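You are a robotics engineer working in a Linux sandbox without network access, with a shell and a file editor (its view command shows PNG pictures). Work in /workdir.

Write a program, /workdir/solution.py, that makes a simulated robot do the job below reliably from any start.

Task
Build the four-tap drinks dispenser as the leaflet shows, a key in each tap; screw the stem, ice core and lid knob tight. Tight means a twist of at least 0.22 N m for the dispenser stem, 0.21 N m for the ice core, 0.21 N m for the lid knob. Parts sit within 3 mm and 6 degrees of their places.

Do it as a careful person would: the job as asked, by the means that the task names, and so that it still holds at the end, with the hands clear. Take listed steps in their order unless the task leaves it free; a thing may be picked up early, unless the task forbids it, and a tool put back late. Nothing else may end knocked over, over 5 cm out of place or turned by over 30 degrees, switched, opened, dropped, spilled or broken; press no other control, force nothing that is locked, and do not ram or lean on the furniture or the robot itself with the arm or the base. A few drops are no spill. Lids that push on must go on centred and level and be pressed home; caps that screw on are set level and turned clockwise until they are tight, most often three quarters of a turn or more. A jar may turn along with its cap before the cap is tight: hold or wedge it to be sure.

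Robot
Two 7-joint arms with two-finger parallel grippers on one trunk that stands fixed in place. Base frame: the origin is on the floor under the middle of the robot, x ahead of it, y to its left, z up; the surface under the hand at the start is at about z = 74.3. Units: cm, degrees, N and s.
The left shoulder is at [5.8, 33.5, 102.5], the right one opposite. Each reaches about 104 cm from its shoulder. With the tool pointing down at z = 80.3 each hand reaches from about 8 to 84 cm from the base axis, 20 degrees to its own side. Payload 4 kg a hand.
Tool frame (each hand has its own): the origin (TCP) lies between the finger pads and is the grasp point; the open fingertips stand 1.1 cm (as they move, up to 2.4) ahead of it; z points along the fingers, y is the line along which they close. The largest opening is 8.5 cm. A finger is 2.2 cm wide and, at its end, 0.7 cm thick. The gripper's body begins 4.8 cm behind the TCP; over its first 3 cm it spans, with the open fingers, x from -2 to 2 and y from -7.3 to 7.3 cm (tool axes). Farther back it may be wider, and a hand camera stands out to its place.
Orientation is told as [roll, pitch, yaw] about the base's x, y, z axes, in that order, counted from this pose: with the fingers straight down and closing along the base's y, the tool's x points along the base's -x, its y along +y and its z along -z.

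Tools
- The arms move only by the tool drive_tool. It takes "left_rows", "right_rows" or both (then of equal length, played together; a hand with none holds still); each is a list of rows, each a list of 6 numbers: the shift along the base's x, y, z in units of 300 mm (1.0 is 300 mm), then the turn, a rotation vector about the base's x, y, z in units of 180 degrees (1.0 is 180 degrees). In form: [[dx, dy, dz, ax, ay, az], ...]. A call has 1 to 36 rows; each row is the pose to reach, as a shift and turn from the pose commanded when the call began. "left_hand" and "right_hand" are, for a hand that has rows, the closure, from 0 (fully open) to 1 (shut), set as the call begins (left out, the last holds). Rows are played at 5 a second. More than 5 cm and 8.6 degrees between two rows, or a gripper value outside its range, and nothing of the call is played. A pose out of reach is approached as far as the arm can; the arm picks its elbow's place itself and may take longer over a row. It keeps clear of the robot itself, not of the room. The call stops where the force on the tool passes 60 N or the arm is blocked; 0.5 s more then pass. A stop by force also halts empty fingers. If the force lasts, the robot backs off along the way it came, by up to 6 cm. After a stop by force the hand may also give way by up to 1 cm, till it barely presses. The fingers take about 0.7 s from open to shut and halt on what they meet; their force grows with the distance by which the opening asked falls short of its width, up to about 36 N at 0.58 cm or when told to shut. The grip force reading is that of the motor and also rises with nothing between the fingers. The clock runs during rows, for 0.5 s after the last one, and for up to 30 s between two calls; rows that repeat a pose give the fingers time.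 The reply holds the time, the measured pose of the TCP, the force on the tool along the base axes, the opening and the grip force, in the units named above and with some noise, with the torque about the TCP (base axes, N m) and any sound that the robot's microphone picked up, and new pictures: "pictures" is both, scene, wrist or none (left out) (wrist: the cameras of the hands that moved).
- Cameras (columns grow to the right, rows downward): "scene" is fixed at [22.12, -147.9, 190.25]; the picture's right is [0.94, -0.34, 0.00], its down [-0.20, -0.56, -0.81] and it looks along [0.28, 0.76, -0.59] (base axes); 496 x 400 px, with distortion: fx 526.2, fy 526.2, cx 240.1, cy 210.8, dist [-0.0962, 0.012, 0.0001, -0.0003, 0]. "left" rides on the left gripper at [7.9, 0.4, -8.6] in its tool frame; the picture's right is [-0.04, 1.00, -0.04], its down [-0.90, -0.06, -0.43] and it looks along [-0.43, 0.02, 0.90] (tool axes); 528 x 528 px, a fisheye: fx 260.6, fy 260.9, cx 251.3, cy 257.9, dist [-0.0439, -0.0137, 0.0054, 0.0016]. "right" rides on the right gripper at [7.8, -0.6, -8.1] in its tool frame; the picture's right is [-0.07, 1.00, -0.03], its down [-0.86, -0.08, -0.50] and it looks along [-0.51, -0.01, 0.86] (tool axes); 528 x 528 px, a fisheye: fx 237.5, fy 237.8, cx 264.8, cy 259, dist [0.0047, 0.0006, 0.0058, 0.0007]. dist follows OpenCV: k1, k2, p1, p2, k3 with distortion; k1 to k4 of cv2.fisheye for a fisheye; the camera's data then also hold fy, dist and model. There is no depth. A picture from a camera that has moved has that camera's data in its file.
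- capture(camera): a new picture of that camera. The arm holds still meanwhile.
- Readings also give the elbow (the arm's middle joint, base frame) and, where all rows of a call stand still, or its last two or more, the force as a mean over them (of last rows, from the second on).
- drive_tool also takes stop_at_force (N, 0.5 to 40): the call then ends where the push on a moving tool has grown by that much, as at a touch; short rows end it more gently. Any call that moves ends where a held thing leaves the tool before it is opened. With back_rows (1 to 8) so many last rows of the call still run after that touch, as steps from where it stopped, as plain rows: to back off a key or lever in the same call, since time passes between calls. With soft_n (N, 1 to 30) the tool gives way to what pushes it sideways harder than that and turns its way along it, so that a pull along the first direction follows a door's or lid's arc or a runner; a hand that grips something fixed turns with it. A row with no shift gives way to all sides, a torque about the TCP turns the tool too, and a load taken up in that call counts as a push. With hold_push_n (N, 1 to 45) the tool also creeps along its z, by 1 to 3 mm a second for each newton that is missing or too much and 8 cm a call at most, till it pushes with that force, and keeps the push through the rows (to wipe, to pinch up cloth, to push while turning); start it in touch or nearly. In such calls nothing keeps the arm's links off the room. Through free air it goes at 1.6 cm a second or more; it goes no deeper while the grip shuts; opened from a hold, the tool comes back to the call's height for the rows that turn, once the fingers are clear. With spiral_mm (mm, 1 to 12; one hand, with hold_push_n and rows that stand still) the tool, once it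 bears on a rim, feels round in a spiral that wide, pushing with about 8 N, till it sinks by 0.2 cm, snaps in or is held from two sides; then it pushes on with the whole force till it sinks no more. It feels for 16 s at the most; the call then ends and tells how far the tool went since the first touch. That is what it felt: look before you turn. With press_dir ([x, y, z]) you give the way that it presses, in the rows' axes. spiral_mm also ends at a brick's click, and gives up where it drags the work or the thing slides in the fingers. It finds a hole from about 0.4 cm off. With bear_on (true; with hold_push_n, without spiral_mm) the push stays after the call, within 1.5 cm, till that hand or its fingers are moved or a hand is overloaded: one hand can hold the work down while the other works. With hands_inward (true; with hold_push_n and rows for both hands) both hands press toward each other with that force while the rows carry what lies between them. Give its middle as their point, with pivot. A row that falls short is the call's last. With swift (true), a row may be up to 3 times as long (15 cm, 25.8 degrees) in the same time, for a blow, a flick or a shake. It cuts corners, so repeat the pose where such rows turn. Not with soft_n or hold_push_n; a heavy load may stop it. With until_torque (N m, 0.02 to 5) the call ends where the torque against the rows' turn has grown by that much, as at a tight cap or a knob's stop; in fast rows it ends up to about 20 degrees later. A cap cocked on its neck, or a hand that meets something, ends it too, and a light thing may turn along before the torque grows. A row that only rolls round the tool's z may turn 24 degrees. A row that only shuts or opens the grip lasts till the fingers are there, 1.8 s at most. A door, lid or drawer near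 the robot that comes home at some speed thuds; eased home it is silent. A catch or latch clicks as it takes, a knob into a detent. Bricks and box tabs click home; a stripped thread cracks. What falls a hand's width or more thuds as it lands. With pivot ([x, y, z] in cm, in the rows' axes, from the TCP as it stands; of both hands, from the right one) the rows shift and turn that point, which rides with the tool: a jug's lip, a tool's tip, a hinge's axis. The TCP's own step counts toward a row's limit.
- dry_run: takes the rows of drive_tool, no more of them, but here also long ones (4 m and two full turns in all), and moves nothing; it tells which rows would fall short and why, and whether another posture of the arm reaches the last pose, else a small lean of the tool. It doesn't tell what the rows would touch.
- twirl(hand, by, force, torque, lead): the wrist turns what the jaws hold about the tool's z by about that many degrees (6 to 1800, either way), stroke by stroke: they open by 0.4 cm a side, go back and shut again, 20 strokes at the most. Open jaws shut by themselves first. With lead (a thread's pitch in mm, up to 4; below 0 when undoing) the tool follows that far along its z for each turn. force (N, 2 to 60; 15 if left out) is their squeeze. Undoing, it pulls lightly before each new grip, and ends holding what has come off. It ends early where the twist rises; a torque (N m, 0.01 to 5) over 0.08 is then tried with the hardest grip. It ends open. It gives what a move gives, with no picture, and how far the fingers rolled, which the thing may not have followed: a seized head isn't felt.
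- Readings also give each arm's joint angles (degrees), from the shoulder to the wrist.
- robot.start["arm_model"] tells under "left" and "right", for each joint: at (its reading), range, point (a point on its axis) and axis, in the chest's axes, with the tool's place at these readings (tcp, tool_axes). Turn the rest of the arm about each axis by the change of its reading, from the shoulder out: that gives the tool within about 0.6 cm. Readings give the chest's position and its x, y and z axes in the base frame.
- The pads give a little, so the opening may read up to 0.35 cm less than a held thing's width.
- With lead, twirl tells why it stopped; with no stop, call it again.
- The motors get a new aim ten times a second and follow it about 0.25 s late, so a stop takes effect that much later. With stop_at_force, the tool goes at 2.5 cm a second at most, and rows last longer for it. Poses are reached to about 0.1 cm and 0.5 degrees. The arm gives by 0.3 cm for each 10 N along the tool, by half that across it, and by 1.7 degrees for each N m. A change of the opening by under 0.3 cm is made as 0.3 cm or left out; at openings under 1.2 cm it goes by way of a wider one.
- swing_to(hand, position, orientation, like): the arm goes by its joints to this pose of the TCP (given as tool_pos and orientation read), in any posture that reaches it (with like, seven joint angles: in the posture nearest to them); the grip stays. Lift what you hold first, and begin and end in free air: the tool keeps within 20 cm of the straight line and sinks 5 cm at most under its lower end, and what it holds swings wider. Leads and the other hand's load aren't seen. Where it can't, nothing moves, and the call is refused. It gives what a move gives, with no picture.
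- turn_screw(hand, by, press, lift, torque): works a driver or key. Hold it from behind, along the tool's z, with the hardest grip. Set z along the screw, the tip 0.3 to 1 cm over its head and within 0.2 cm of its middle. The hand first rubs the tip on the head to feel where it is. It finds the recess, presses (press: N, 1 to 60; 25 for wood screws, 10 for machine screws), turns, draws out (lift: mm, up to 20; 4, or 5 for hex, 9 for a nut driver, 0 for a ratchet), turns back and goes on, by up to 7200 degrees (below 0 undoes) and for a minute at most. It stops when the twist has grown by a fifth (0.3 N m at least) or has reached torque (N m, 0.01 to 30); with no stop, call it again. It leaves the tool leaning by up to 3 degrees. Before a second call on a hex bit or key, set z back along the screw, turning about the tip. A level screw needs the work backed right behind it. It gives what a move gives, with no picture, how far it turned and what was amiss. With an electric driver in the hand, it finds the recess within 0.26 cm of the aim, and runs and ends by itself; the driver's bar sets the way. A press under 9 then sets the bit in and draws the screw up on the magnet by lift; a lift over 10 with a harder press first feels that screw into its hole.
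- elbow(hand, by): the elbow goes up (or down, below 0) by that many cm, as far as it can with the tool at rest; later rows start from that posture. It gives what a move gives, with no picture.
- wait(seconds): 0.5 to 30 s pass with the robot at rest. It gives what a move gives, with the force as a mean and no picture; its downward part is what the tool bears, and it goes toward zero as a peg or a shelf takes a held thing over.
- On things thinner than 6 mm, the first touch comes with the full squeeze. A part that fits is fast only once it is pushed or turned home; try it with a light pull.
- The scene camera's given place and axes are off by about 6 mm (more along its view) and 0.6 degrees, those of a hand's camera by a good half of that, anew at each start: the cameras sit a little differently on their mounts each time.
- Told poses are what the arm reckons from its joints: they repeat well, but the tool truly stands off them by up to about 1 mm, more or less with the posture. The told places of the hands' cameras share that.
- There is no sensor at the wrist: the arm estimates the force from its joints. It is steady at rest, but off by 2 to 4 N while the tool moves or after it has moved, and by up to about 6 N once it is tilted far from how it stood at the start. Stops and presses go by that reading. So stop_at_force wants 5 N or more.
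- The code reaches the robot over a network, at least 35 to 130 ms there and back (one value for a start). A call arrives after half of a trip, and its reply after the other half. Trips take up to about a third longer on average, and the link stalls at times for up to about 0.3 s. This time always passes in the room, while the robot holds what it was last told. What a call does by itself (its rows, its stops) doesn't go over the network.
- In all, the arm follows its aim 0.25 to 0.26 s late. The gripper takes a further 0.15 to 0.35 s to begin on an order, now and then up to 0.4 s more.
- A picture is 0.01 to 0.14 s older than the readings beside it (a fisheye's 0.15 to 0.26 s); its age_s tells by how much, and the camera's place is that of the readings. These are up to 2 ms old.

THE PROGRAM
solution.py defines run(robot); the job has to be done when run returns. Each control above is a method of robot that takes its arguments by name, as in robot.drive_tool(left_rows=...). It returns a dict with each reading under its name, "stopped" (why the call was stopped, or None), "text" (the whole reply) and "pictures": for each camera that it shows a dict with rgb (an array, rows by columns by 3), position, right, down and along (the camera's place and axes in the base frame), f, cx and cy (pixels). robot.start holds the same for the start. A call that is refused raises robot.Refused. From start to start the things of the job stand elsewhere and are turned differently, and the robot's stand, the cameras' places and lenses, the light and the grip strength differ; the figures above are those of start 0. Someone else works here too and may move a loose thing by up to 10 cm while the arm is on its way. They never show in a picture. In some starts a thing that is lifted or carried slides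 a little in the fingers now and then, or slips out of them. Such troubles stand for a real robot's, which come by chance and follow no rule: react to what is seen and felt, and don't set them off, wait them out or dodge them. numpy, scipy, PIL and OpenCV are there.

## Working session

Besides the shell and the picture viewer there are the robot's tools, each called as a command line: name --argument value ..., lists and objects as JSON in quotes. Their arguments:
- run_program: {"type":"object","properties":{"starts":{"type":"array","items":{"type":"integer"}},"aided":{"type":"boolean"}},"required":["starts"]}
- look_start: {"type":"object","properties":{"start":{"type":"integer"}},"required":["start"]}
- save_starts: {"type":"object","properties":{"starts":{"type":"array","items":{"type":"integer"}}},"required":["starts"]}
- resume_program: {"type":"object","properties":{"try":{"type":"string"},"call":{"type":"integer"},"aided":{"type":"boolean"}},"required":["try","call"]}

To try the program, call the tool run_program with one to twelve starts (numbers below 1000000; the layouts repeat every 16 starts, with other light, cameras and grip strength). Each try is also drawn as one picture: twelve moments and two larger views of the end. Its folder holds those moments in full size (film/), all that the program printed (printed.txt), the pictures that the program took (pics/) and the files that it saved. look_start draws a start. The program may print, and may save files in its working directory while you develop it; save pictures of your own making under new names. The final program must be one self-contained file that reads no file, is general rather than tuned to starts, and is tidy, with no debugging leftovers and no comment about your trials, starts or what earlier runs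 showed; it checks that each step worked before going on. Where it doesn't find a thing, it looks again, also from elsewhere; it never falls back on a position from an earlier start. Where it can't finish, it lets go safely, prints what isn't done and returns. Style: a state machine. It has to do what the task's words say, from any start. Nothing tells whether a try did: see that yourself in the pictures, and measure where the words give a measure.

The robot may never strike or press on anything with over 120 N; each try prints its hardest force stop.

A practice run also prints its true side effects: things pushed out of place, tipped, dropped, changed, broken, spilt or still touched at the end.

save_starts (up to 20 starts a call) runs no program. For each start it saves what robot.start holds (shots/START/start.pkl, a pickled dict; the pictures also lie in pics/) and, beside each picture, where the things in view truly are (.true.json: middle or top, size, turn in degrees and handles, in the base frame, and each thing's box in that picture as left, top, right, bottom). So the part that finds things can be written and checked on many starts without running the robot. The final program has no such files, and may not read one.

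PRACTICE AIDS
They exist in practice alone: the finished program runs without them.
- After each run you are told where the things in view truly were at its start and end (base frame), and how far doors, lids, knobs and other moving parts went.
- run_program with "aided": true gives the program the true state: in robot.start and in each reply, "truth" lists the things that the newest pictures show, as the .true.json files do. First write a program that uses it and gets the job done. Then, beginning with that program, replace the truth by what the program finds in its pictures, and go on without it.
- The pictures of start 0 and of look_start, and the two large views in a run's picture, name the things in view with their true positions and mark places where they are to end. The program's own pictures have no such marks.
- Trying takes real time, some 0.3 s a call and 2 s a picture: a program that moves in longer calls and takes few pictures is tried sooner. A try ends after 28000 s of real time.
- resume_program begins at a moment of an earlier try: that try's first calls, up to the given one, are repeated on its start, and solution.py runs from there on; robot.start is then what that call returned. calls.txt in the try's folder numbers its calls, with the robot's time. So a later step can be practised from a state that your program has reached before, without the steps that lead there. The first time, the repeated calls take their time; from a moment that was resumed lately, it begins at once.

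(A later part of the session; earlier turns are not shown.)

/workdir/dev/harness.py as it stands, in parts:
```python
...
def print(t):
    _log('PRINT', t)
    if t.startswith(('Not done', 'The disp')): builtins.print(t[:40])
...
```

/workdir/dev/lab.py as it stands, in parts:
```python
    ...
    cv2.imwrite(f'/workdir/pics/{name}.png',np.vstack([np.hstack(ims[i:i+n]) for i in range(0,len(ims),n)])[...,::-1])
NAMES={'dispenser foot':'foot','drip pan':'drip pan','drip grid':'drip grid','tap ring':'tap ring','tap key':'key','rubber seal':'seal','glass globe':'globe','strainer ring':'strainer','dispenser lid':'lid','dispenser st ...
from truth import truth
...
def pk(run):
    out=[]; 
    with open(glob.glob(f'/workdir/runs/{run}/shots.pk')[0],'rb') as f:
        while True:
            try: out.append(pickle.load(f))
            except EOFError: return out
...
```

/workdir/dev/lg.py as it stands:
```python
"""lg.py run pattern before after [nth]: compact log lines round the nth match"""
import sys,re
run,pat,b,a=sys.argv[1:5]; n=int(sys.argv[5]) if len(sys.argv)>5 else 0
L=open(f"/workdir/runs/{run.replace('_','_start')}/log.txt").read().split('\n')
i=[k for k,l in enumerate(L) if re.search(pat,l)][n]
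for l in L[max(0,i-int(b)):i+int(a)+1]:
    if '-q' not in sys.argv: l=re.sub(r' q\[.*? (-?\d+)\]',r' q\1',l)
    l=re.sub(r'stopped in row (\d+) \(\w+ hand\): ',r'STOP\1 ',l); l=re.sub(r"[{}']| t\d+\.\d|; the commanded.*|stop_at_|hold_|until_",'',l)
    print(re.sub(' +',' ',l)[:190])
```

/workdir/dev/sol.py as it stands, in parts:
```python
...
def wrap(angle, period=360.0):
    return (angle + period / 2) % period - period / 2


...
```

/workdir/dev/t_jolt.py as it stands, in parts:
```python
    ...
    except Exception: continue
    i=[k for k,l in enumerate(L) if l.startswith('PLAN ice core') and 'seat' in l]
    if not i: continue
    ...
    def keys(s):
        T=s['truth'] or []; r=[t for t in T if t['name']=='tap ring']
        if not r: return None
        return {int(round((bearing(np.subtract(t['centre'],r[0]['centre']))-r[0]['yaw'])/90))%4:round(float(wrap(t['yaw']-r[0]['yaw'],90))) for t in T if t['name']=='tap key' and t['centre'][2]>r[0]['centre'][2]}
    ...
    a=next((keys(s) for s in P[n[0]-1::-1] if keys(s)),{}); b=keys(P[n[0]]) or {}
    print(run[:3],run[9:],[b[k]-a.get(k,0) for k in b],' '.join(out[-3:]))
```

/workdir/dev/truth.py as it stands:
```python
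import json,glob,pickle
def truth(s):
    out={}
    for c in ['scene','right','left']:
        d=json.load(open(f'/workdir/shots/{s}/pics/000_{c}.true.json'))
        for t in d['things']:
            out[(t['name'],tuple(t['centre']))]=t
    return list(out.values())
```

```bash
cd /workdir/dev; python t_jolt.py 044; cat > t_j2.py <<'E'
from lab import *
for run in '044_start34 044_start49 042_start40 042_start38 027_start23 027_start19 027_start18 022_start3 042_start35 042_start36 042_start42 044_start51 044_start58'.split():
    P=pk(run); n=[k for k,s in enumerate(P) if s['kind']=='ice core' and s['state']=='check' and s['goal'][2,3]>s['z']+3][0]
    def y(R,k):
        for s in R:
            for t in s['truth'] or []:
                if NAMES.get(t['name'])==k: return t
    A={k:y(P[n-1::-1],k) for k in('drip pan','stem','tap ring','seal','globe','ice core')}; B={k:y(P[n:],k) for k in A}
    print(run[:3],run[9:],*[f"{k[-4:]} {wrap(B[k]['yaw']-A[k]['yaw']):.0f}" for k in list(A)[:-1]],'tilt',A['globe']['tilt'],'ecc',np.subtract(A['globe']['centre'],A['stem']['centre'])[:2],np.subtract(B['globe']['centre'],B['stem']['centre'])[:2],'core-globe',(B['ice core']['yaw']-B['globe']['yaw'])%360,'size',round(P[n]['size'],3))
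E
python t_j2.py; cut -c1-900 ../runs/032_start23/log.txt | head -2; tail -24 ../runs/029_start23/log.txt | cut -c1-90
```

```text
044 34 [26, -8] 120(-0.05) 19(-0.01) 29(-0.01)
044 37 [10, 4, 4, 16] 247(-0.10) 151(-0.08) 20(-0.01)
044 49 [3, 33, -22] 244(-0.10) 23(-0.02) 2(+0.00)
044 51 [16, -1, 14, 7] 121(-0.06) 1(-0.02) 12(+0.00)
044 58 [-1, -23, 10, 12] 118(-0.04) 34(-0.02) 1(-0.01)
044 61 [0, 11, 15, 19] 244(-0.13) 225(-0.13) 15(+0.00)
044 34  pan -2 stem -12 ring -13 seal -12 lobe -11 tilt 0 ecc [-0.1  0. ] [0. 0.] core-globe 32.0 size 0.981
044 49  pan -1 stem -7 ring -22 seal -22 lobe -21 tilt 0 ecc [0. 0.] [0. 0.] core-globe 187.0 size 1.04
042 40  pan -1 stem -3 ring -2 seal -5 lobe -3 tilt 0 ecc [0.1 0. ] [-0.1  0. ] core-globe 244.0 size 1.027
042 38  pan 0 stem -12 ring -8 seal -9 lobe -9 tilt 0 ecc [0.1 0. ] [0.1 0. ] core-globe 170.0 size 0.983
027 23  pan -3 stem -23 ring -23 seal -15 lobe -8 tilt 0 ecc [-0.1  0. ] [0.1 0.1] core-globe 245.0 size 0.998
027 19  pan 0 stem -8 ring -9 seal -10 lobe -10 tilt 0 ecc [-0.1 -0.1] [-0.1  0. ] core-globe 24.0 size 0.972
027 18  pan 0 stem -6 ring -8 seal -6 lobe -5 tilt 0 ecc [-0.1  0. ] [-0.1 -0.1] core-globe 19.0 size 0.979
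022 3  pan -1 stem -10 ring -11 seal -9 lobe -9 tilt 0 ecc [0.  0.1] [0. 0.] core-globe 28.0 size 0.973
042 35  pan -1 stem -5 ring -5 seal -5 lobe -6 tilt 0 ecc [0. 0.] [0. 0.] core-globe 12.0 size 0.972
042 36  pan 0 stem -4 ring -5 seal -5 lobe -6 tilt 0 ecc [0. 0.] [0. 0.] core-globe 316.0 size 1.036
042 42  pan 0 stem -5 ring -6 seal -5 lobe -5 tilt 0 ecc [0. 0.] [0. 0.] core-globe 270.0 size 0.98
044 51  pan 0 stem -7 ring -9 seal -9 lobe -10 tilt 0 ecc [-0.1 -0.1] [0. 0.] core-globe 21.0 size 0.97
044 58  pan -1 stem -9 ring -18 seal -18 lobe -18 tilt 0 ecc [0. 0.] [0.1 0. ] core-globe 276.0 size 0.98
-133>161 s144 T0.2 | -137>157 s144 T0.1 | -141>153 s144 T0.2 | -145>149 s144 T0.1 | -149>145 s144 T0.1 | -153>141 s144 T0.1 | -157>137 s144 T0.2 | -160>133 s144 T0.1 | -165>129 s144 T0.1 | -169>125 s144 T0.1 | -173>121 s144 T0.1 | -176>117 s144 T0.2 | 180>113 s144 T0.3 | 175>109 s144 T0.3 | 172>106 s143 T0.2 | 168>98 s145 T0.5 K36 | 164>98 s145 T0.4 | 160>96 s143 T0.4 | 156>94 s141 T0.6 K3 | 152>92 s139 T0.7 K3 | 148>90 s138 T0.7 K3 | 144>88 s137 T0.5 K3 | 140>88 s137 T0.3 | 136>88 s137 T0.5
back 147>98 s137 T-0.2 | 159>111 s137 T0.1 | 172>123 s137 T0.1 | -177>135 s137 T0.1 | -165>147 s137 T0.3 | -153>159 s137 T0.1 | -141>171 s137 T0.2
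turn200 Tz 0.05 core [134.0] globe [-165.0] ring -77.0 0 [0, 1, -1, 2] 
   open Tz 0.01 core [134.0] globe [-165.0] ring -77.0 0 [0, 1, -1, 2] 
   shut Tz 0.3 core [152.0] globe [-165.0] ring -77.0 0 [0, 1, -1, 2] 
turn220 Tz 0.09 core [132.0] globe [-165.0] ring -77.0 0 [0, 1, -1, 2] 
   open Tz 0.1 core [132.0] globe [-165.0] ring -77.0 0 [0, 1, -1, 2] 
   shut Tz -0.01 core [142.0] globe [-165.0] ring -77.0 0 [0, 1, -1, 2] 
turn240 Tz 0.22 core [123.0] globe [-165.0] ring -77.0 0 [0, 1, -1, 2] 
   open Tz 0.24 core [122.0] globe [-165.0] ring -77.0 0 [0, 1, -1, 2] 
   shut Tz 0.1 core [136.0] globe [-165.0] ring -77.0 0 [0, 1, -1, 2] 
turn260 Tz 0.34 core [116.0] globe [-165.0] ring -77.0 0 [-6, 3, 1, -1] 
   open Tz 0.25 core [116.0] globe [-165.0] ring -77.0 0 [-6, 3, 1, -1] 
   shut Tz 0.17 core [118.0] globe [-165.0] ring -77.0 0 [-6, 3, 1, -1] 
turn280 Tz 0.45 core [99.0] globe [-166.0] ring -78.0 0 [-6, 3, 1, -1] 
   open Tz 0.09 core [99.0] globe [-167.0] ring -78.0 0 [-6, 3, 1, -1] 
   shut Tz 0.12 core [99.0] globe [-166.0] ring -78.0 0 [-6, 2, 1, -1] 
turn300 Tz 0.44 core [94.0] globe [-169.0] ring -81.0 0 [-6, 3, 1, -1] 
   open Tz 0.0 core [94.0] globe [-169.0] ring -81.0 0 [-6, 3, 1, -1] 
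   shut Tz 0.0 core [94.0] globe [-169.0] ring -81.0 0 [-6, 3, 1, -1] 
turn320 Tz 0.5 core [89.0] globe [-172.0] ring -84.0 0 [-5, 3, 2, 0] 
   open Tz 0.25 core [88.0] globe [-172.0] ring -84.0 0 [-5, 3, 2, 0] 
   shut Tz 0.27 core [88.0] globe [-172.0] ring -84.0 0 [-5, 3, 2, 0] 
turn340 Tz 0.6 core [86.0] globe [-173.0] ring -85.0 0 [-5, 3, 2, 0] 
   open Tz 0.22 core [86.0] globe [-173.0] ring -85.0 0 [-5, 3, 2, 0] 
   shut Tz 0.18 core [86.0] globe [-173.0] ring -85.0 0 [-5, 3, 2, 0] 
```

```bash
cd /workdir/dev; sed -i 's/out\[-3:\]/out[-int(sys.argv[2]) if len(sys.argv)>2 else -3:]/' t_jolt.py; python t_jolt.py '04[34]' 9 | sed 's/([^)]*)//g'; diff ../runs/043_start49/solution.py ../runs/044_start49/solution.py | grep -c .; python lg.py 044_49 'KEYS' 24 0 | cut -c1-150 | head -20
```

```text
043 49 [] 245 245 243
043 51 [] 246 115 245 245 47 2
043 53 [] 246 247 246 168 20 22
043 55 [] 245 244 244 243 24 14
043 56 [] 94 250 200 249 205 8
043 57 [] 245 6 246 245 244
043 58 [] 245 76 247 245 212
043 59 [] 247 245 245 245 119 1 1
043 61 [] 244 244 244 237
043 63 [] 245 244 244 77
044 34 [26, -8] 247 247 245 120 19 29
044 37 [10, 4, 4, 16] 246 246 247 151 20
044 49 [3, 33, -22] 244 245 244 23 2
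044 51 [16, -1, 14, 7] 103 168 246 245 121 1 12
044 58 [-1, -23, 10, 12] 171 246 245 245 118 34 1
044 61 [0, 11, 15, 19] 244 245 244 225 15
36
 c190 r 14 [60.98 -12.82 98.02] [0.2 0.0 -10.9] F[0.0 0.6 -0.3] T[0.0 0.1 -0.08] g4.55/0.1 q124 
 c191 r 1 [60.97 -12.81 97.95] [0.2 0.1 -10.9] F[-0.8 -0.7 0.4] T[0.16 -0.03 -0.07] g4.55/0.0 q124 
 c192 r 6 [60.96 -12.86 97.98] [0.1 0.0 -11.0] F[1.1 -0.8 0.8] T[-0.05 -0.06 -0.09] g3.17/38.9 q124 
 c193 r 28 push_n: 5 torque: 0.3 [60.94 -12.84 97.96] [0.0 0.1 -36.5] F[-1.9 -0.4 1.3] T[-0.06 -0.24 -0.25] g3.12/39.2 q101 STOP4 the torque grew by t
 c194 r 5 [60.92 -12.8 97.99] [0.1 0.1 -44.7] F[-4.1 -0.4 0.6] T[0.1 -0.38 -0.01] g3.17/39.0 q93 heard: thud
 c195 r 4 [60.88 -12.75 98.0] [-0.2 0.4 -44.8] F[0.8 -0.1 -0.3] T[0.06 0.15 0.01] g4.55/0.1 q93 heard: thud thud thud thud
 c196 r 4 [61.06 -12.87 97.97] [0.3 -0.4 11.8] F[-0.9 -2.0 0.2] T[0.35 -0.03 -0.01] g4.55/0.1 q143 
 c197 r 1 [60.96 -12.8 98.04] [-0.1 -0.1 11.7] F[-0.3 -1.0 0.5] T[0.18 -0.01 -0.07] g4.55/0.0 q143 
 c198 r 6 [60.98 -12.86 97.98] [-0.3 -0.1 11.7] F[0.1 -1.9 1.7] T[-0.12 0.03 -0.06] g3.17/38.8 q143 
 c199 r 28 push_n: 5 torque: 0.3 [60.93 -12.87 97.98] [-0.2 -0.1 9.5] F[-3.3 -1.8 1.1] T[0.09 -0.09 -0.56] g3.12/38.8 q141 STOP2 the torque grew by th
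 c200 r 5 [60.91 -12.87 97.97] [-0.1 0.0 2.3] F[0.0 -2.2 1.3] T[0.09 0.11 0.58] g3.17/39.0 q134 
 c201 r 4 [60.91 -12.87 97.98] [-0.1 0.0 1.2] F[-0.6 -1.5 0.1] T[0.06 0.02 -0.07] g4.55/0.1 q133 
 c202 r 2 [61.0 -12.76 97.97] [0.0 -0.1 16.1] F[-0.6 -0.3 0.5] T[0.07 -0.08 -0.01] g4.55/0.0 q146 
 c203 r 1 [61.0 -12.78 98.03] [0.0 -0.1 16.0] F[-0.5 -0.4 0.0] T[0.11 -0.06 -0.06] g4.55/0.1 q146 
 c204 r 6 [61.0 -12.85 98.07] [-0.1 -0.1 15.9] F[-0.1 -2.1 1.2] T[-0.13 -0.1 -0.08] g3.17/38.6 q146 
 c205 r 5 [61.06 -12.86 98.04] [-0.1 -0.2 7.7] F[2.2 -1.1 1.9] T[-0.13 -0.08 0.36] g3.12/38.5 q139 
 c206 r 4 [60.93 -12.75 97.99] [0.0 -0.1 7.0] F[0.6 -0.5 1.1] T[0.12 0.19 -0.04] g4.55/0.0 q138 
 c207 r 4 [60.94 -12.8 101.99] [0.0 -0.1 7.0] F[-0.6 -1.4 -0.3] T[0.24 -0.02 -0.09] g4.55/0.0 q140 
 fit v[81] ice core m0.51 d[ 0.14 -0.11 0. ] err[0.09 0.02 0. ] tilt 0
 c208 r 36 [61.06 -12.8 105.66] [-0.3 0.0 124.8] F[-2.0 -0.2 0.0] T[0.07 -0.27 -0.01] g4.55/0.1 q-85 
```

```bash
cd /workdir/dev; ls; wc -l src/*; cat src/80_machine.py
```

```text
base.py
build.sh
cal0.py
cal1.py
ev.sh
exp.py
exp1.py
exp2.py
exp3.py
exp4.py
exp5.py
exp6.py
exp7.py
harness.py
ins.pkl
lab.py
lg.py
mount0.pkl
resume.py
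sol.py
src
sub.py
t_aim.py
t_ax.py
t_bias.py
t_cal.py
t_col.py
t_core.py
t_end.py
t_find.py
t_gz.py
t_ins.py
t_ins2.py
t_ins3.py
t_ins4.py
t_ins5.py
t_ins6.py
t_ins7.py
t_ins8.py
t_j2.py
t_jolt.py
t_key.py
t_ky.py
t_lay.py
t_lid.py
t_lid2.py
t_low.py
t_m.py
t_model.py
t_nud.py
t_off.py
t_ortho.py
t_plan.py
t_sb.py
t_sc.py
t_seal.py
t_slot.py
t_st2.py
t_stray.py
t_syn.py
t_th.py
t_x.py
t_z.py
tq.py
truth.py
v.py
vw.py
x_lid.py
x_pan.py
x_screw.py
x_seal.py
x_survey.py
   177 src/10_geometry.py
    92 src/20_camera.py
   179 src/30_shapes.py
   212 src/40_fit.py
   106 src/45_calibrate.py
   341 src/50_find.py
   220 src/60_arms.py
   338 src/70_plan.py
   483 src/80_machine.py
  2148 total
# ---------------------------------------------------------------- the state machine

# Hand poses (x, y, z, yaw, tilt) of the left and the right arm from which the table is surveyed.
SURVEY = [((50, 30, 104, 170, 28), (50, -22, 104, 190, 28)),
          ((76, 30, 103, 180, 28), (74, -26, 104, 180, 28)),
          ((74, 2, 103, 165, 30), (74, -56, 104, 170, 28)),
          ((54, 0, 102, 160, 20), (52, -54, 102, 170, 20)),
          ((60, 12, 98, 60, 0), (60, -40, 98, 70, 0)),
          ((62, 24, 96, 170, 0), (62, -28, 96, 190, 0)),
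          ((60, 16, 98, 280, 0), (60, -22, 98, 310, 0))]
ELBOW_UP = {"left": [-10, 2, -10, 112, -6, 38, 12], "right": [-5, 4, -20, 111, 8, 38, -12]}
SEARCH = [(55, -62), (78, -58), (82, -34), (56, -38), (56, -14), (82, -10), (56, 10), (82, 14), (80, 38), (56, 34)]
# Where to try again with a part that has caught: so far along the pads, and so far along the closing line.
PROBES = [(0, 0), (-0.1, 0), (-0.05, 0.17), (-0.05, -0.17), (-0.25, 0), (0.15, 0), (0, 0), (0.3, 0)]
MOST_STROKES = 20
MOST_TRIES = 28
MOST_SEARCHES = 3
# How many degrees a key may seem askew before it is pushed square, round by round.
ASKEW_LIMITS = (3.0, 4.5, 6.0, 6.0)


def hand_pose(x, y, z, yaw, tilt):
    return frame([x, y, z], tool_axes(yaw, tilt))


def elsewhere(attempt, distance):
    """A level shift that is nil at first and then points another way with each attempt."""
    return distance * min(attempt, 1) * heading(43 + 137 * attempt)


class State(Enum):
    SURVEY = auto()
    PLAN = auto()
    FIND = auto()
    APPROACH = auto()
    GRASP = auto()
    DRAW = auto()
    LIFT = auto()
    AIM = auto()
    LOWER = auto()
    SCREW = auto()
    RELEASE = auto()
    CHECK = auto()
    INSPECT = auto()
    SQUARE = auto()
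    RECOVER = auto()
    FINISH = auto()
    DONE = auto()


class Builder:
    """The state machine. Each state is a method that returns the next state."""

    def __init__(self, robot):
        self.body = Body(robot)
        self.arm = self.body.arms[1]
        self.scene = self.planner = self.move = None
        self.held = None          # the pose of the part in the hand, in the tool's frame
        self.origin = None        # where that part was taken from
        self.misses = 0           # how often it failed to go in since then
        self.shaken = False       # whether a part has been tightened since all keys were seen in their taps
        self.nudged = 0           # how often keys were pushed square since that tightening
        self.tries = Counter()    # moves and setbacks, for each step of the leaflet
        self.searches = Counter()  # searches of the whole table that were in vain, for each kind

    def run(self):
        state = State.SURVEY
        while state is not State.DONE:
            try:
                state = getattr(self, state.name.lower())()
            except (Setback, ValueError, IndexError) as setback:
                print(f"{self.step.kind}, {state.name.lower()}: {setback}")
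                self.tries[self.progress] += 1
                if isinstance(setback, Slipped) and self.held is not None:
                    self.note_fall()
                if state is State.FINISH:
                    state = State.DONE
                else:
                    state = State.RECOVER if self.tries[self.progress] < MOST_TRIES + 4 else State.FINISH

    # ------------------------------------------------------------ helpers

    @property
    def progress(self):
        return len(self.scene.built) if self.scene else 0

    @property
    def undone(self):
        """The leaflet's steps that are still to do."""
        built = Counter(PARTS[thing.kind] for thing in (self.scene.built if self.scene else ()))
        return list((Counter(LEAFLET) - built).elements())

    @property
    def step(self):
        return (self.undone + LEAFLET[-1:])[0]

    @property
    def part(self):
        return PARTS[self.move.thing.kind]

    def carried(self):
        """The held part, brought up to date with the hand."""
        self.move.thing.pose = self.arm.pose @ self.held
        return self.move.thing

    def note_fall(self):
        """The held part has fallen: expect it in its place if it was over that, else on the table."""
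        thing, self.held = self.carried(), None
        fallen = thing.resting(np.r_[thing.middle[:2], self.scene.table.z]).pose
        thing.pose = self.move.goal if apart(thing.pose, self.move.goal) < 2 else fallen

    def balls(self, arm):
        """The hand's balls, with those of what it holds."""
        if self.held is None or arm is not self.arm:
            return np.vstack([hand_balls(round(gap, 1)) for gap in (arm.gap, FULL_GAP * (1 - arm.closure))])
        skin = self.move.thing.moved(self.held).point(self.move.thing.shape.skin)
        return np.vstack([hand_balls(round(arm.gap, 1)), np.c_[skin, np.full(len(skin), 0.2)]])

    def obstacles(self, roaming=0.0):
        table = [0, 0, 200, self.scene.table.z]
        return np.vstack([self.scene.pillars([] if self.held is None else [self.move.thing], roaming), table])

    def route(self, goal, arm=None):
        arm = arm or self.arm
        return arm.route(goal, self.balls(arm), self.obstacles(ROAMING))

    def raised(self, pose, least, roaming=0.0):
        """The pose, raised by at least so much and till the hand is clear of everything."""
        return shifted(pose, UP * max(least, lift_needed(pose[None], self.balls(self.arm), self.obstacles(roaming), 1.0)[0]))

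    def down_to(self, pose):
        """Rows' poses that go across till they are over a nearby pose, and then straight down on it."""
        over = shifted(pose, max((self.arm.aim - pose)[2, 3], 0.6) * UP)
        return self.arm.route(over, self.balls(self.arm), self.obstacles(), 0.5) + straight(over, pose) + [pose]

    def park(self, arm):
        goal = hand_pose(38, 65 * arm.outward, 108, 180 + 40 * arm.outward, 5)
        if apart(arm.pose, goal) > 2:
            arm.go(self.route(goal, arm))
        if arm.twisted:
            arm.swing(goal, ELBOW_UP[arm.side])

    def take_arm(self, arm):
        """Work with this arm, with the other one out of its way."""
        for other in self.body.arms:
            if other is not arm or arm.twisted:
                self.park(other)
        self.arm = arm

    def take_nearest_arm(self, point):
        self.take_arm(min(self.body.arms, key=lambda arm: np.linalg.norm(point - arm.shoulder)))

    def open_hand(self, by):
        self.arm.ask_gap(self.move.width + by)
        self.arm.stay(4)

    def shut_hand(self, **options):
        self.arm.ask_gap(0)
        self.arm.stay(6, **options)
        if abs(self.arm.gap - self.move.width) > 0.35:
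            raise Setback("the fingers did not close on it")

    def look_around(self, point):
        """Three pictures of what lies round a point."""
        self.take_nearest_arm(point)
        arm, views, out = self.arm, [], bearing(point - self.arm.shoulder)
        arm.ask_gap(0)
        for side in (-1, 0, 1):
            x, y, _ = point - (17 if side else 14) * heading(out + 85 * side)
            z = max(self.scene.table.z + 21, point[2] + 12)
            pose = arm.within_reach(hand_pose(x, y, z, out + 180 + 25 * side, 26), EASY_REACH)
            views.append(arm.look(self.route(arm.within_reach(self.raised(pose, 0, ROAMING), FULL_REACH))))
        return views

    def vantage(self, aligned, target):
        """A pose near the aligned one from which the camera looks steeply past the held part at the target's top."""
        arm, over = self.arm, self.raised(aligned, target.top[2] + 1.0 - self.move.goal[2, 3])
        marks = target.top + np.array([1.2 * heading(a) - z * UP for a in range(0, 360, 60) for z in (0, 1.5)])
        steepest = (target.top - arm.last_view.from_pose(over).eye) * [1, 1, 0]
        for shift in sorted(shifts_within(15, 1.5), key=lambda s: np.linalg.norm(s - steepest) + 0.6 * np.linalg.norm(s)):
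            pose = shifted(over, shift)
            view, part = arm.last_view.from_pose(pose), self.move.thing.moved(pose @ self.held)
            hidden = [solid.hides(part.local(marks), part.local(view.eye)) for solid in part.shape.solids]
            if view.sees(marks).all() and not np.any(hidden) and arm.posture(self.raised(pose, 0))[0] < FULL_REACH:
                return self.raised(pose, 0)
        return over

    def check_hold(self, view):
        """See whether the part has slid in the fingers, and if so, how it sits now."""
        if self.arm.gap < self.move.width - 0.35:
            raise Slipped("it is no longer in the fingers")
        pads = place(view.tool, (fingertip(self.move.width) - 0.7) * UP)
        self.held = np.linalg.inv(view.tool) @ refit_held(self.carried(), view, pads, self.part.play).pose

    def follow_stack(self, support, view, hiding):
        """See where a built part is now and move the others and the goal with it. Returns how far off it was."""
        seen = settle(support, [view], 0.6, hiding)
        if seen.match < LEAST_MATCH:
            nearby = np.linalg.norm((PLACES - support.at)[..., :2], axis=-1) < ROAMING + 2
            guesses = candidates(standing(support.kind, support.at[2], support.size), [view], nearby, 4)
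            seen = best([seen] + [settle(guess, [view], 1.0, hiding) for guess in guesses])
            if not seen.certain:
                raise Setback(f"the {support.kind} is not where it was")
        change, distance = seen.pose @ np.linalg.inv(support.pose), apart(seen.pose, support.pose)
        self.move.goal = change @ self.move.goal
        for thing in self.scene.built:
            thing.pose = change @ thing.pose
        return distance

    def target(self):
        """What the held part has to go on or into."""
        support = self.scene.named(self.part.support)
        if self.part.kind == "key":
            return Thing("tap", frame([*self.move.goal[:2, 3], support.at[2]]), support.size)
        return self.scene.named("stem") if self.part.kind == "seal" else support

    def nudges(self):
        """The strokes of the next round of pushing keys square."""
        rounds_left = self.nudged < len(ASKEW_LIMITS)
        return self.planner.nudges(self.scene.askew(ASKEW_LIMITS[self.nudged])) if rounds_left else []

    # ------------------------------------------------------------ states

    def survey(self):
        """Look over the whole table with both hands, calibrate their cameras and find the parts."""
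        arms, views, aside = self.body.arms, [], elsewhere(self.tries[0], 3.0)
        for arm, pose in zip(arms, SURVEY[0]):
            arm.swing(shifted(hand_pose(*pose), aside), ELBOW_UP[arm.side])
            arm.ask_gap(0)
        for poses in SURVEY:
            goals = {arm: shifted(hand_pose(*pose), aside) for arm, pose in zip(arms, poses)}
            self.body.play({arm: eased(partial(between, arm.aim, goal, spin=arm.spin_to(goal))) + [goal] * 2
                            for arm, goal in goals.items()}, pictures="wrist")
            views += [arm.view() for arm in arms]
        self.scene = Scene(views, {arm.side: arm.mount for arm in arms})
        self.planner = Planner(self.scene, arms)
        return State.PLAN

    def plan(self):
        """Choose the next move toward the leaflet's next step."""
        scene, step, self.move = self.scene, self.step, None
        self.tries[self.progress] += 1
        if self.tries[self.progress] >= MOST_TRIES or not (self.undone or self.shaken):
            return State.FINISH
        if self.shaken and step.kind != "key":
            return State.INSPECT
        if not scene.waiting(step.kind) or scene.missing - set(self.searches):
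            return State.FIND
        for thing in scene.waiting(step.kind):
            if scene.built and not step.twist and self.planner.seated(thing):
                scene.build(thing)
                return State.PLAN
        move = self.planner.advance(step.kind)
        if move is None:
            scene.lose(scene.waiting(step.kind)[0])
            raise Setback("no hand can get at it")
        self.take_arm(move.arm)
        self.move = move
        return State.APPROACH

    def find(self):
        """Look again for the missing parts: round where they were last, then all over the table."""
        scene, points = self.scene, [thing.middle for thing in self.scene.lost]
        table = [np.r_[xy, scene.table.z] + elsewhere(self.searches[self.step.kind], 8.0) for xy in SEARCH]
        points += sorted(table, key=lambda point: min((np.linalg.norm(point - last) for last in points), default=0))
        while scene.missing and points:
            views = self.look_around(points[0])
            points = [point for point in points if np.linalg.norm(point - points[0]) > 7]
            scene.review(views)
            scene.regain(views)
        scene.lost, self.planner.site = [], None
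        self.searches = Counter({kind: self.searches[kind] + 1 for kind in scene.missing})
        if scene.waiting(self.step.kind):
            return State.PLAN
        if self.searches[self.step.kind] >= MOST_SEARCHES:
            return State.FINISH
        return State.INSPECT if self.shaken else State.PLAN

    def approach(self):
        """Come over the part and see exactly where it is now, and that its neighbours have stayed."""
        arm, move, scene, thing = self.arm, self.move, self.scene, self.move.thing
        arm.ask_gap(max(move.width + OPENING, 6.5))
        for roaming in (ROAMING, 0):
            pose = self.raised(thing.pose @ move.grip, 4.0, roaming)
            if roaming or np.linalg.norm((arm.aim - pose)[:3, 3]) > 1.5:
                view = arm.look(self.route(arm.within_reach(pose, FULL_REACH)) if roaming else straight(arm.aim, pose))
                scene.review([view], [thing])
                if not roaming or best_views(thing, [view], 1):
                    seen = settle(thing, [view], 1.0, scene.near(thing))
                    if not seen.certain and thing.kind != "key":
                        seen = settle(thing, [view], 3.0, scene.near(thing))
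                    if not seen.certain and seen.match < LEAST_MATCH + 0.1 * apart(seen.pose, thing.pose):
                        raise Setback("it is not where it was")
                    thing.pose = seen.pose
                if scene.lost:
                    return State.PLAN
        if thing.kind == "foot" and move.to_seat and np.linalg.norm(thing.at - move.goal[:3, 3]) < 0.8:
            scene.build(thing)
            return State.PLAN
        return State.GRASP

    def grasp(self):
        """Close the fingers on the part, and see how it sits in them."""
        arm, move, thing = self.arm, self.move, self.move.thing
        pose = thing.pose @ move.grip
        self.planner.failed.append(pose)
        arm.ask_gap(move.width + move.opening)
        before = shifted(pose, 3.5 * thing.pose[:3, 2]) if self.part.rim else pose
        over = shifted(before, (arm.aim - before)[2, 3] * UP)
        arm.go(straight(arm.aim, over) + [over] * 3)
        arm.follow(straight(arm.aim, before, pose), stop_at_force=12)
        if np.linalg.norm((arm.pose - pose)[:3, 3]) > 0.45:
            raise Setback("the fingers met something")
        self.shut_hand(pictures="wrist")
        self.planner.failed.pop()
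        view, closing = arm.view(), pose[:3, 1]
        self.origin, self.misses = thing.pose, 0
        thing.pose = shifted(thing.pose, closing * (closing @ (arm.pose - pose)[:3, 3]))
        if not self.part.rim:
            spread = np.array([0.1, 0.1, 0, 0.3, 0.3, 3 if thing.kind == "tap ring" else 0])
            thing.pose = refine(thing, [view], spread, self.scene.near(thing), pivot=thing.at).pose
        self.held = np.linalg.inv(arm.pose) @ thing.pose
        if self.part.rim:
            self.check_hold(view)
        if self.part.twist and move.to_seat and (np.abs(thing.at - move.goal[:3, 3]) < [2.3, 2.3, 1.0]).all():
            move.goal[:2, 3] = thing.at[:2]
            return State.SCREW
        return State.DRAW if move.drawn else State.LIFT

    def draw(self):
        """Slide the part along the table."""
        self.arm.go(straight(self.arm.aim, shifted(self.arm.aim, (self.move.goal - self.origin)[:3, 3])))
        return State.RELEASE

    def lift(self):
        """Lift the part, take it from under what hangs over it, and see that it has come along."""
        arm, built = self.arm, self.scene.built
        roof = [thing.pillars() for thing in built if thing.floor > self.carried().middle[2] + 1]
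        out = up = shifted(arm.aim, 3.5 * UP)
        while roof and clearance(out[None], self.balls(arm), np.vstack(roof))[0] < 0.15:
            out = shifted(out, heading(bearing(self.carried().middle - built[0].at)))
        self.check_hold(arm.look(straight(arm.aim, up, out)))
        return State.AIM

    def aim(self):
        """Carry the part to where the camera sees both it and its goal, and measure both."""
        move, scene = self.move, self.scene
        aligned = move.goal @ np.linalg.inv(self.held)
        if not (move.to_seat and scene.built):
            self.check_hold(self.arm.look(self.route(self.raised(aligned, 3.0))))
            return State.LOWER
        view = self.arm.look(self.route(self.vantage(aligned, self.target())))
        self.check_hold(view)
        support = scene.named(self.part.support)
        hiding = [self.carried()] + scene.built[scene.built.index(support) + 1:]
        if self.follow_stack(support, view, hiding) > 1:
            return State.AIM
        if self.part.kind == "key":
            move.goal[:2, 3] = refine(self.target(), [view], np.array([0.03, 0.03, 0, 0, 0, 0]), hiding).at[:2]
        return State.LOWER

    def lower(self):
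        """Line the part up over its goal and bring it down gently till it bears."""
        arm, move, part = self.arm, self.move, self.part
        probe = turn(UP * bearing(arm.aim[:3, 0]))[:, :2] @ PROBES[self.misses % len(PROBES)]
        home = shifted(move.goal, probe) @ np.linalg.inv(self.held)
        start = shifted(home, ((part.entry - part.seat) * self.scene.size + 1.0 if move.to_seat else 2.0) * UP)
        slack, stop = self.scene.size * np.array((part.slack, part.stop) if move.to_seat else (Part.slack, Part.stop))
        arm.go(self.down_to(start))
        miss = (move.goal[:3, 3] + probe - self.carried().at) * [1, 1, 0]
        arm.follow([shifted(arm.aim, miss - z * UP) for z in np.arange(0.1, (arm.pose - home)[2, 3] - stop, 0.2)],
                   stop_at_force=6)
        if (arm.pose - home)[2, 3] > slack and move.to_seat and self.misses >= part.rub:
            arm.stay(3, hold_push_n=8, spiral_mm=3, press_dir=[0, 0, -1])
        if (arm.pose - home)[2, 3] > slack:
            raise Setback("it caught on the way down")
        return State.SCREW if part.twist and move.to_seat else State.RELEASE

    def screw(self):
        """Turn the part clockwise, stroke by stroke, till it has twice running held more than the twist asked for."""
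        arm, start, proofs = self.arm, self.arm.pose, 0
        axis, self.held = (self.move.goal[:2, 3] + self.carried().at[:2]) / 2, None
        angles = np.arange(0, np.clip(arm.roll + ROLL_LIMIT, 40, 150), ROW_TURN)
        arm.follow([turned(arm.aim, -angle * UP, np.r_[axis, 0]) for angle in angles], hold_push_n=5)
        for _ in range(MOST_STROKES):
            if abs(wrap(yaw_and_tilt(arm.pose)[0] - yaw_and_tilt(start)[0])) > 70:
                axis = pivot_between(start, arm.pose)
            loaded = arm.read("ft_torque")[2]
            self.open_hand(1.4)
            proofs = proofs + 1 if loaded - arm.read("ft_torque")[2] > self.part.twist + 0.04 else 0
            if proofs == 2:
                self.move.goal[:2, 3] = axis
                return State.CHECK
            centred = frame([*axis, arm.pose[2, 3]], tool_axes(yaw_and_tilt(arm.pose)[0]))
            back = rolled(centred, -15 if proofs else arm.roll - ROLL_LIMIT)
            arm.go([centred] + back)
            arm.go(back[-1:])
            self.shut_hand()
            start = arm.pose
            if proofs or arm.follow(rolled(arm.aim, 270, 10), hold_push_n=5, until_torque=0.3):
                arm.follow(rolled(arm.aim, 9, 2))
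        raise Setback("it did not get tight")

    def release(self):
        self.carried()
        self.held = None
        self.open_hand(1.2)
        return State.CHECK

    def check(self):
        """Rise from the part and see that it stays where it belongs."""
        arm, move, scene, thing = self.arm, self.move, self.scene, self.move.thing
        thing.pose = move.goal
        view, others = arm.look(straight(arm.aim, self.raised(arm.aim, 4.0))), scene.near(thing)
        if thing.kind == "key" and move.to_seat:
            seen = key_in(move.goal, thing.size, [view], others)
        else:
            seen = settle(thing, [view], 0.6, others)
        if not seen or seen.match < LEAST_MATCH or (move.to_seat and apart(seen.pose, move.goal) > 0.35):
            raise Setback("it is not in its place")
        thing.pose = (level_or_cocked(seen, view) if thing.kind == "lid" and move.to_seat else seen).pose
        if move.to_seat and lean(thing.pose) < 2.5:
            scene.build(thing)
            if self.part.twist and PARTS["key"] not in self.undone:
                self.shaken, self.nudged = True, 0
        return State.PLAN

    def inspect(self):
        """Look down on the taps from four sides, as tightening a part can shake the keys round or out."""
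        top = max((thing.top for thing in self.scene.built), key=lambda point: point[2])
        self.take_nearest_arm(top)
        arm, out = self.arm, bearing(top - self.arm.shoulder)
        poses = [self.raised(frame(top, tool_axes(out + yaw)), 4.5) for yaw in (45, 135, 225, 315)]
        self.scene.review_keys([arm.look(self.route(arm.within_reach(pose, FULL_REACH))) for pose in poses])
        if self.nudges():
            return State.SQUARE
        self.shaken = self.step.kind == "key"
        return State.PLAN

    def square(self):
        """Push the blades of askew keys crosswise with the sides of the fingertips."""
        nudges, self.nudged = self.nudges(), self.nudged + 1
        for arm, (*stroke, back) in nudges:
            self.take_arm(arm)
            arm.ask_gap(NUDGE_GAP)
            arm.go(self.route(stroke[0]))
            for pose in stroke[1:]:
                arm.follow(list(between(arm.aim, pose, np.linspace(0.1, 1, 10))), stop_at_force=6)
            arm.go(straight(arm.aim, back) + [back])
        return State.INSPECT

    def recover(self):
        """After a setback: aim a held part anew or take it back; else let go, rise and look for it."""
        arm, move = self.arm, self.move
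        if move is None:
            return State.PLAN if self.scene else State.SURVEY
        if self.held is None:
            self.open_hand(move.opening)
            self.scene.lose(move.thing)
            clear = self.raised(arm.aim, 0.5)
            arm.go(straight(arm.aim, clear, arm.within_reach(self.raised(clear, 0.5, ROAMING), FULL_REACH)))
            return State.PLAN
        self.misses += 1
        if self.misses >= self.part.offers or self.tries[self.progress] >= MOST_TRIES:
            move.goal, move.to_seat = self.origin, False
        arm.go(straight(arm.aim, self.raised(arm.aim, 1.0)))
        return State.AIM

    def finish(self):
        """Take the hands clear and tell what is left undone."""
        askew = self.scene.askew(ASKEW_LIMITS[-1]) if self.scene else []
        undone = [part.kind for part in self.undone] + ["squaring a key"] * len(askew)
        print("Not done: " + ", ".join(undone) if undone else "The dispenser is built.")
        if self.held is not None:
            self.arm.follow(straight(self.arm.aim, shifted(self.arm.aim, -30 * UP)), stop_at_force=6)
            self.release()
        for arm in self.body.arms if self.scene else ():
            self.park(arm)
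        return State.DONE


def run(robot):
    Builder(robot).run()
```

```bash
cd /workdir/dev; cat src/60_arms.py; cat build.sh
```

```text
# ---------------------------------------------------------------- the arms

UPPER_ARM, FOREARM = 42.1, 31.4
EASY_REACH, FULL_REACH = 69.0, 72.0
EASY_BURDEN, FULL_BURDEN = 33.0, 36.2
ROLL_LIMIT = 150.0
ROW_SHIFT, ROW_TURN, ROW_ROLL, ROWS_A_CALL = 4.4, 7.8, 22.0, 36


def yaw_and_tilt(pose):
    """A tool pose's yaw, and the level rotation vector by which it is tilted before that."""
    rotation = pose[:3, :3] @ FINGERS_DOWN
    yaw = math.degrees(math.atan2(rotation[1, 0] - rotation[0, 1], rotation[0, 0] + rotation[1, 1]))
    return yaw, turn_vector(turn(-UP * yaw) @ rotation)


def wrist_of(poses):
    return poses[..., :3, 3] - WRIST_BACK * poses[..., :3, 2]


def between(start, goal, shares, spin=None):
    """Poses on the way from start to goal: the wrist goes straight and a held part stays upright."""
    (yaw, tilt), (end_yaw, end_tilt) = yaw_and_tilt(start), yaw_and_tilt(goal)
    spin = wrap(end_yaw - yaw) if spin is None else spin
    shares = np.asarray(shares, float)[:, None]
    poses = np.tile(np.eye(4), (len(shares), 1, 1))
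    poses[:, :3, :3] = turn(UP * (yaw + spin * shares)) @ turn(tilt + (end_tilt - tilt) * shares) @ FINGERS_DOWN
    poses[:, :3, 3] = wrist_of(start) + (wrist_of(goal) - wrist_of(start)) * shares + WRIST_BACK * poses[:, :3, 2]
    poses[:, 2, 3] = start[2, 3] + (goal[2, 3] - start[2, 3]) * shares[:, 0]
    return poses


def eased(way):
    """Rows' poses that gather speed and lose it again along a way, a function from shares to poses."""
    shares = np.linspace(0, 1, 61)
    probe = way(shares)
    shift = np.linalg.norm(np.diff(probe[:, :3, 3], axis=0), axis=1)
    angle = np.linalg.norm(turn_vector(probe[1:, :3, :3] @ probe[:-1, :3, :3].transpose(0, 2, 1)), axis=1)
    lengths, speeds = np.r_[0, np.cumsum(np.maximum(shift / ROW_SHIFT, angle / ROW_TURN))], []
    while sum(speeds) < lengths[-1] - 0.004:
        count = len(speeds) + 1
        speeds = [min(1.0, 0.22 + 0.39 * min(k, count - 1 - k)) for k in range(count)]
    return list(way(np.interp(np.cumsum(speeds) * lengths[-1] / sum(speeds), lengths, shares))) if speeds else []


def straight(*poses):
    """Rows' poses from the first of the poses through all the others."""
    return [row for start, goal in zip(poses, poses[1:]) for row in eased(partial(between, start, goal))]


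def rolled(pose, angle, step=ROW_ROLL):
    """Rows' poses that roll the tool round its z."""
    return [turned(pose, a * pose[:3, 2]) for a in np.linspace(0, angle, int(abs(angle) / step) + 2)[1:]]


def arch(heights):
    """The lowest curve without a dip that lies over all the heights."""
    curve = np.array(heights)
    for i, j in combinations(range(len(heights)), 2):
        curve[i:j + 1] = np.maximum(curve[i:j + 1], np.linspace(heights[i], heights[j], j - i + 1))
    return curve


class Body:
    """The robot, with its latest readings."""

    def __init__(self, robot):
        self.robot, self.reply = robot, robot.start
        self.arms = [Arm(self, "left"), Arm(self, "right")]

    def call(self, control, **arguments):
        try:
            self.reply = getattr(self.robot, control)(**arguments)
        except self.robot.Refused as refusal:
            raise Setback(f"{control} was refused: {refusal}") from refusal
        return self.reply["stopped"]

    def play(self, paths, pictures="none", **options):
        """Take arms through lists of poses, together. Returns why they stopped early, if they did."""
        count = max(len(path) for path in paths.values())
        paths = {arm: path + [path[-1]] * (count - len(path)) for arm, path in paths.items()}
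        for first in range(0, count, ROWS_A_CALL):
            last = min(first + ROWS_A_CALL, count)
            for arm, path in paths.items():
                options[f"{arm.side}_hand"] = arm.closure
                options[f"{arm.side}_rows"] = [arm.row(pose) for pose in path[first:last]]
            stopped = self.call("drive_tool", pictures=pictures if last == count else "none", **options)
            for arm, path in paths.items():
                arm.track(arm.pose if stopped else path[last - 1])
            if stopped and "left the tool" in stopped:
                raise Slipped("it slipped out of the fingers")
            if stopped:
                return stopped
        return None


class Arm:
    """One arm with its gripper and camera."""

    def __init__(self, body, side):
        self.body, self.side = body, side
        self.outward = 1 if side == "left" else -1
        self.shoulder = np.add(body.reply["chest position"], body.reply["arm_model"][side]["point"][1])
        self.mount = np.zeros(6)
        self.closure = 0.0
        self.aim = self.pose
        self.last_view = None

    def read(self, name):
        return np.array(self.body.reply[f"{self.side}_{name}"], float)

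    @property
    def pose(self):
        rotation = Rotation.from_euler("xyz", self.read("orientation"), degrees=True).as_matrix()
        return frame(self.read("tool_pos"), rotation @ FINGERS_DOWN)

    @property
    def gap(self):
        return round(float(np.clip(self.read("finger_gap"), 0, FULL_GAP)), 2)

    @property
    def roll(self):
        """How far the last joint stands from its middle, anticlockwise as seen from above."""
        return -self.outward * self.read("joint angles")[6]

    @property
    def twisted(self):
        """Whether the shoulder has wound itself toward the end of its range."""
        yaw, pitch = self.read("joint angles")[:2]
        return abs(yaw) > (110 if pitch > 12 else 50)

    def row(self, pose):
        """A pose as a shift and a turn from the one that the arm was last told."""
        return np.r_[(pose - self.aim)[:3, 3] / 30, turn_vector(pose[:3, :3] @ self.aim[:3, :3].T) / 180].tolist()

    def track(self, told):
        """Keep the aim between the pose told and the one measured, which friction puts a little off."""
        strayed = np.linalg.norm((self.pose - told)[:3, 3]) > 0.15
        self.aim = between(told, self.pose, [1.0 if strayed else 0.5])[0]

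    def ask_gap(self, gap):
        self.closure = float(np.clip(1 - gap / FULL_GAP, 0, 1))

    def posture(self, poses):
        """With the elbow up: the wrist's distance, the forearm's direction, and the wrist's bend and roll."""
        span = wrist_of(poses) - self.shoulder
        reach = np.linalg.norm(span, axis=-1)
        cosine = (FOREARM ** 2 + reach ** 2 - UPPER_ARM ** 2) / (2 * FOREARM * reach)
        slope = np.arcsin(span[..., 2] / reach) - np.arccos(np.clip(cosine, -1, 1))
        forearm = unit(span * [1, 1, 0]) * np.cos(slope)[..., None] + UP * np.sin(slope)[..., None]
        bend = np.degrees(np.arccos(np.clip((forearm * poses[..., :3, 2]).sum(-1), -1, 1)))
        roll = np.degrees(np.arctan2(poses[..., 1, 0], poses[..., 0, 0]) - np.arctan2(span[..., 1], span[..., 0]))
        return reach, forearm, bend, wrap(roll + 12 * self.outward)

    def burden(self, poses, weight):
        """The torque in N m that the shoulder bears with a weight in the hand."""
        wrist = wrist_of(poses)
        joints = (wrist - FOREARM * self.posture(poses)[1], wrist, poses[..., :3, 3])
        levers = [np.linalg.norm((joint - self.shoulder)[..., :2], axis=-1) / 100 for joint in joints]
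        return 19.4 * levers[0] + 19.5 * levers[1] + (10.8 + weight) * levers[2]

    def spin_to(self, goal):
        """The change of yaw to the goal that stays within the wrist's range."""
        joints = self.read("joint angles")
        roll = self.roll - self.outward * joints[4] * math.cos(math.radians(joints[5]))
        rough = self.posture(goal)[3] - roll
        return rough + wrap(yaw_and_tilt(goal)[0] - yaw_and_tilt(self.pose)[0] - rough)

    def within_reach(self, poses, reach):
        """The poses, drawn level toward the shoulder where the wrist would be farther off than this."""
        span, poses = wrist_of(poses) - self.shoulder, poses.copy()
        beyond = np.hypot(span[..., :1], span[..., 1:2]) - np.sqrt(reach ** 2 - span[..., 2:] ** 2)
        poses[..., :2, 3] -= unit(span[..., :2]) * np.maximum(beyond, 0)
        return poses

    def route(self, goal, balls, pillars, margin=2.0):
        """Rows' poses that rise, cross over everything on the way and come straight down on the goal."""
        start, shares = self.aim, np.linspace(0, 1, 41)
        level = partial(between, start, goal, spin=self.spin_to(goal))
        heights = level(shares)[:, 2, 3]

        def across(at):
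            poses = level(at)
            poses[:, 2, 3] = np.interp(at, shares, heights)
            return self.within_reach(poses, FULL_REACH + 0.5)

        for _ in range(2):
            heights = arch(heights + np.maximum(lift_needed(across(shares), balls, pillars, margin), 0))
        first, last = across([0, 1])
        return straight(start, first) + eased(across) + straight(last, goal) + [goal]

    def swing(self, pose, joints):
        """Go to a pose by the joints, in the posture nearest to the given one."""
        orientation = Rotation.from_matrix(pose[:3, :3] @ FINGERS_DOWN).as_euler("xyz", degrees=True)
        self.body.call("swing_to", hand=self.side, position=pose[:3, 3].tolist(), orientation=orientation.tolist(),
                       like=joints)
        self.aim = self.pose

    def follow(self, path, **options):
        return self.body.play({self: path}, **options)

    def stay(self, rows, **options):
        return self.follow([self.aim] * rows, **options)

    def view(self):
        """The picture that came with the latest call."""
        self.last_view = View(self.body.reply["pictures"][self.side], self.side, self.pose, self.gap, self.mount)
        return self.last_view

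    def go(self, path, **options):
        """Follow a path through free air."""
        if stopped := self.follow(path, **options):
            raise Setback(f"the {self.side} arm was stopped: {stopped}")

    def look(self, path):
        """Follow a path through free air and take a picture at its end."""
        self.go(path + path[-1:], pictures="wrist")
        return self.view()


#!/bin/sh
# build.sh: dev/sol.py only; build.sh dev ['stem,key' [n]]: solution.py with harness (drops n of these kinds); build.sh final: clean solution.py
cd /workdir && cat dev/src/*.py > dev/sol.py
[ "$1" = dev ] && cat dev/sol.py dev/harness.py > solution.py && echo "_DROPS, _NDROPS = '$2'.split(','), ${3:-99}" >> solution.py
[ "$1" = final ] && cp dev/sol.py solution.py
python -m py_compile dev/sol.py; rm -rf dev/__pycache__
```

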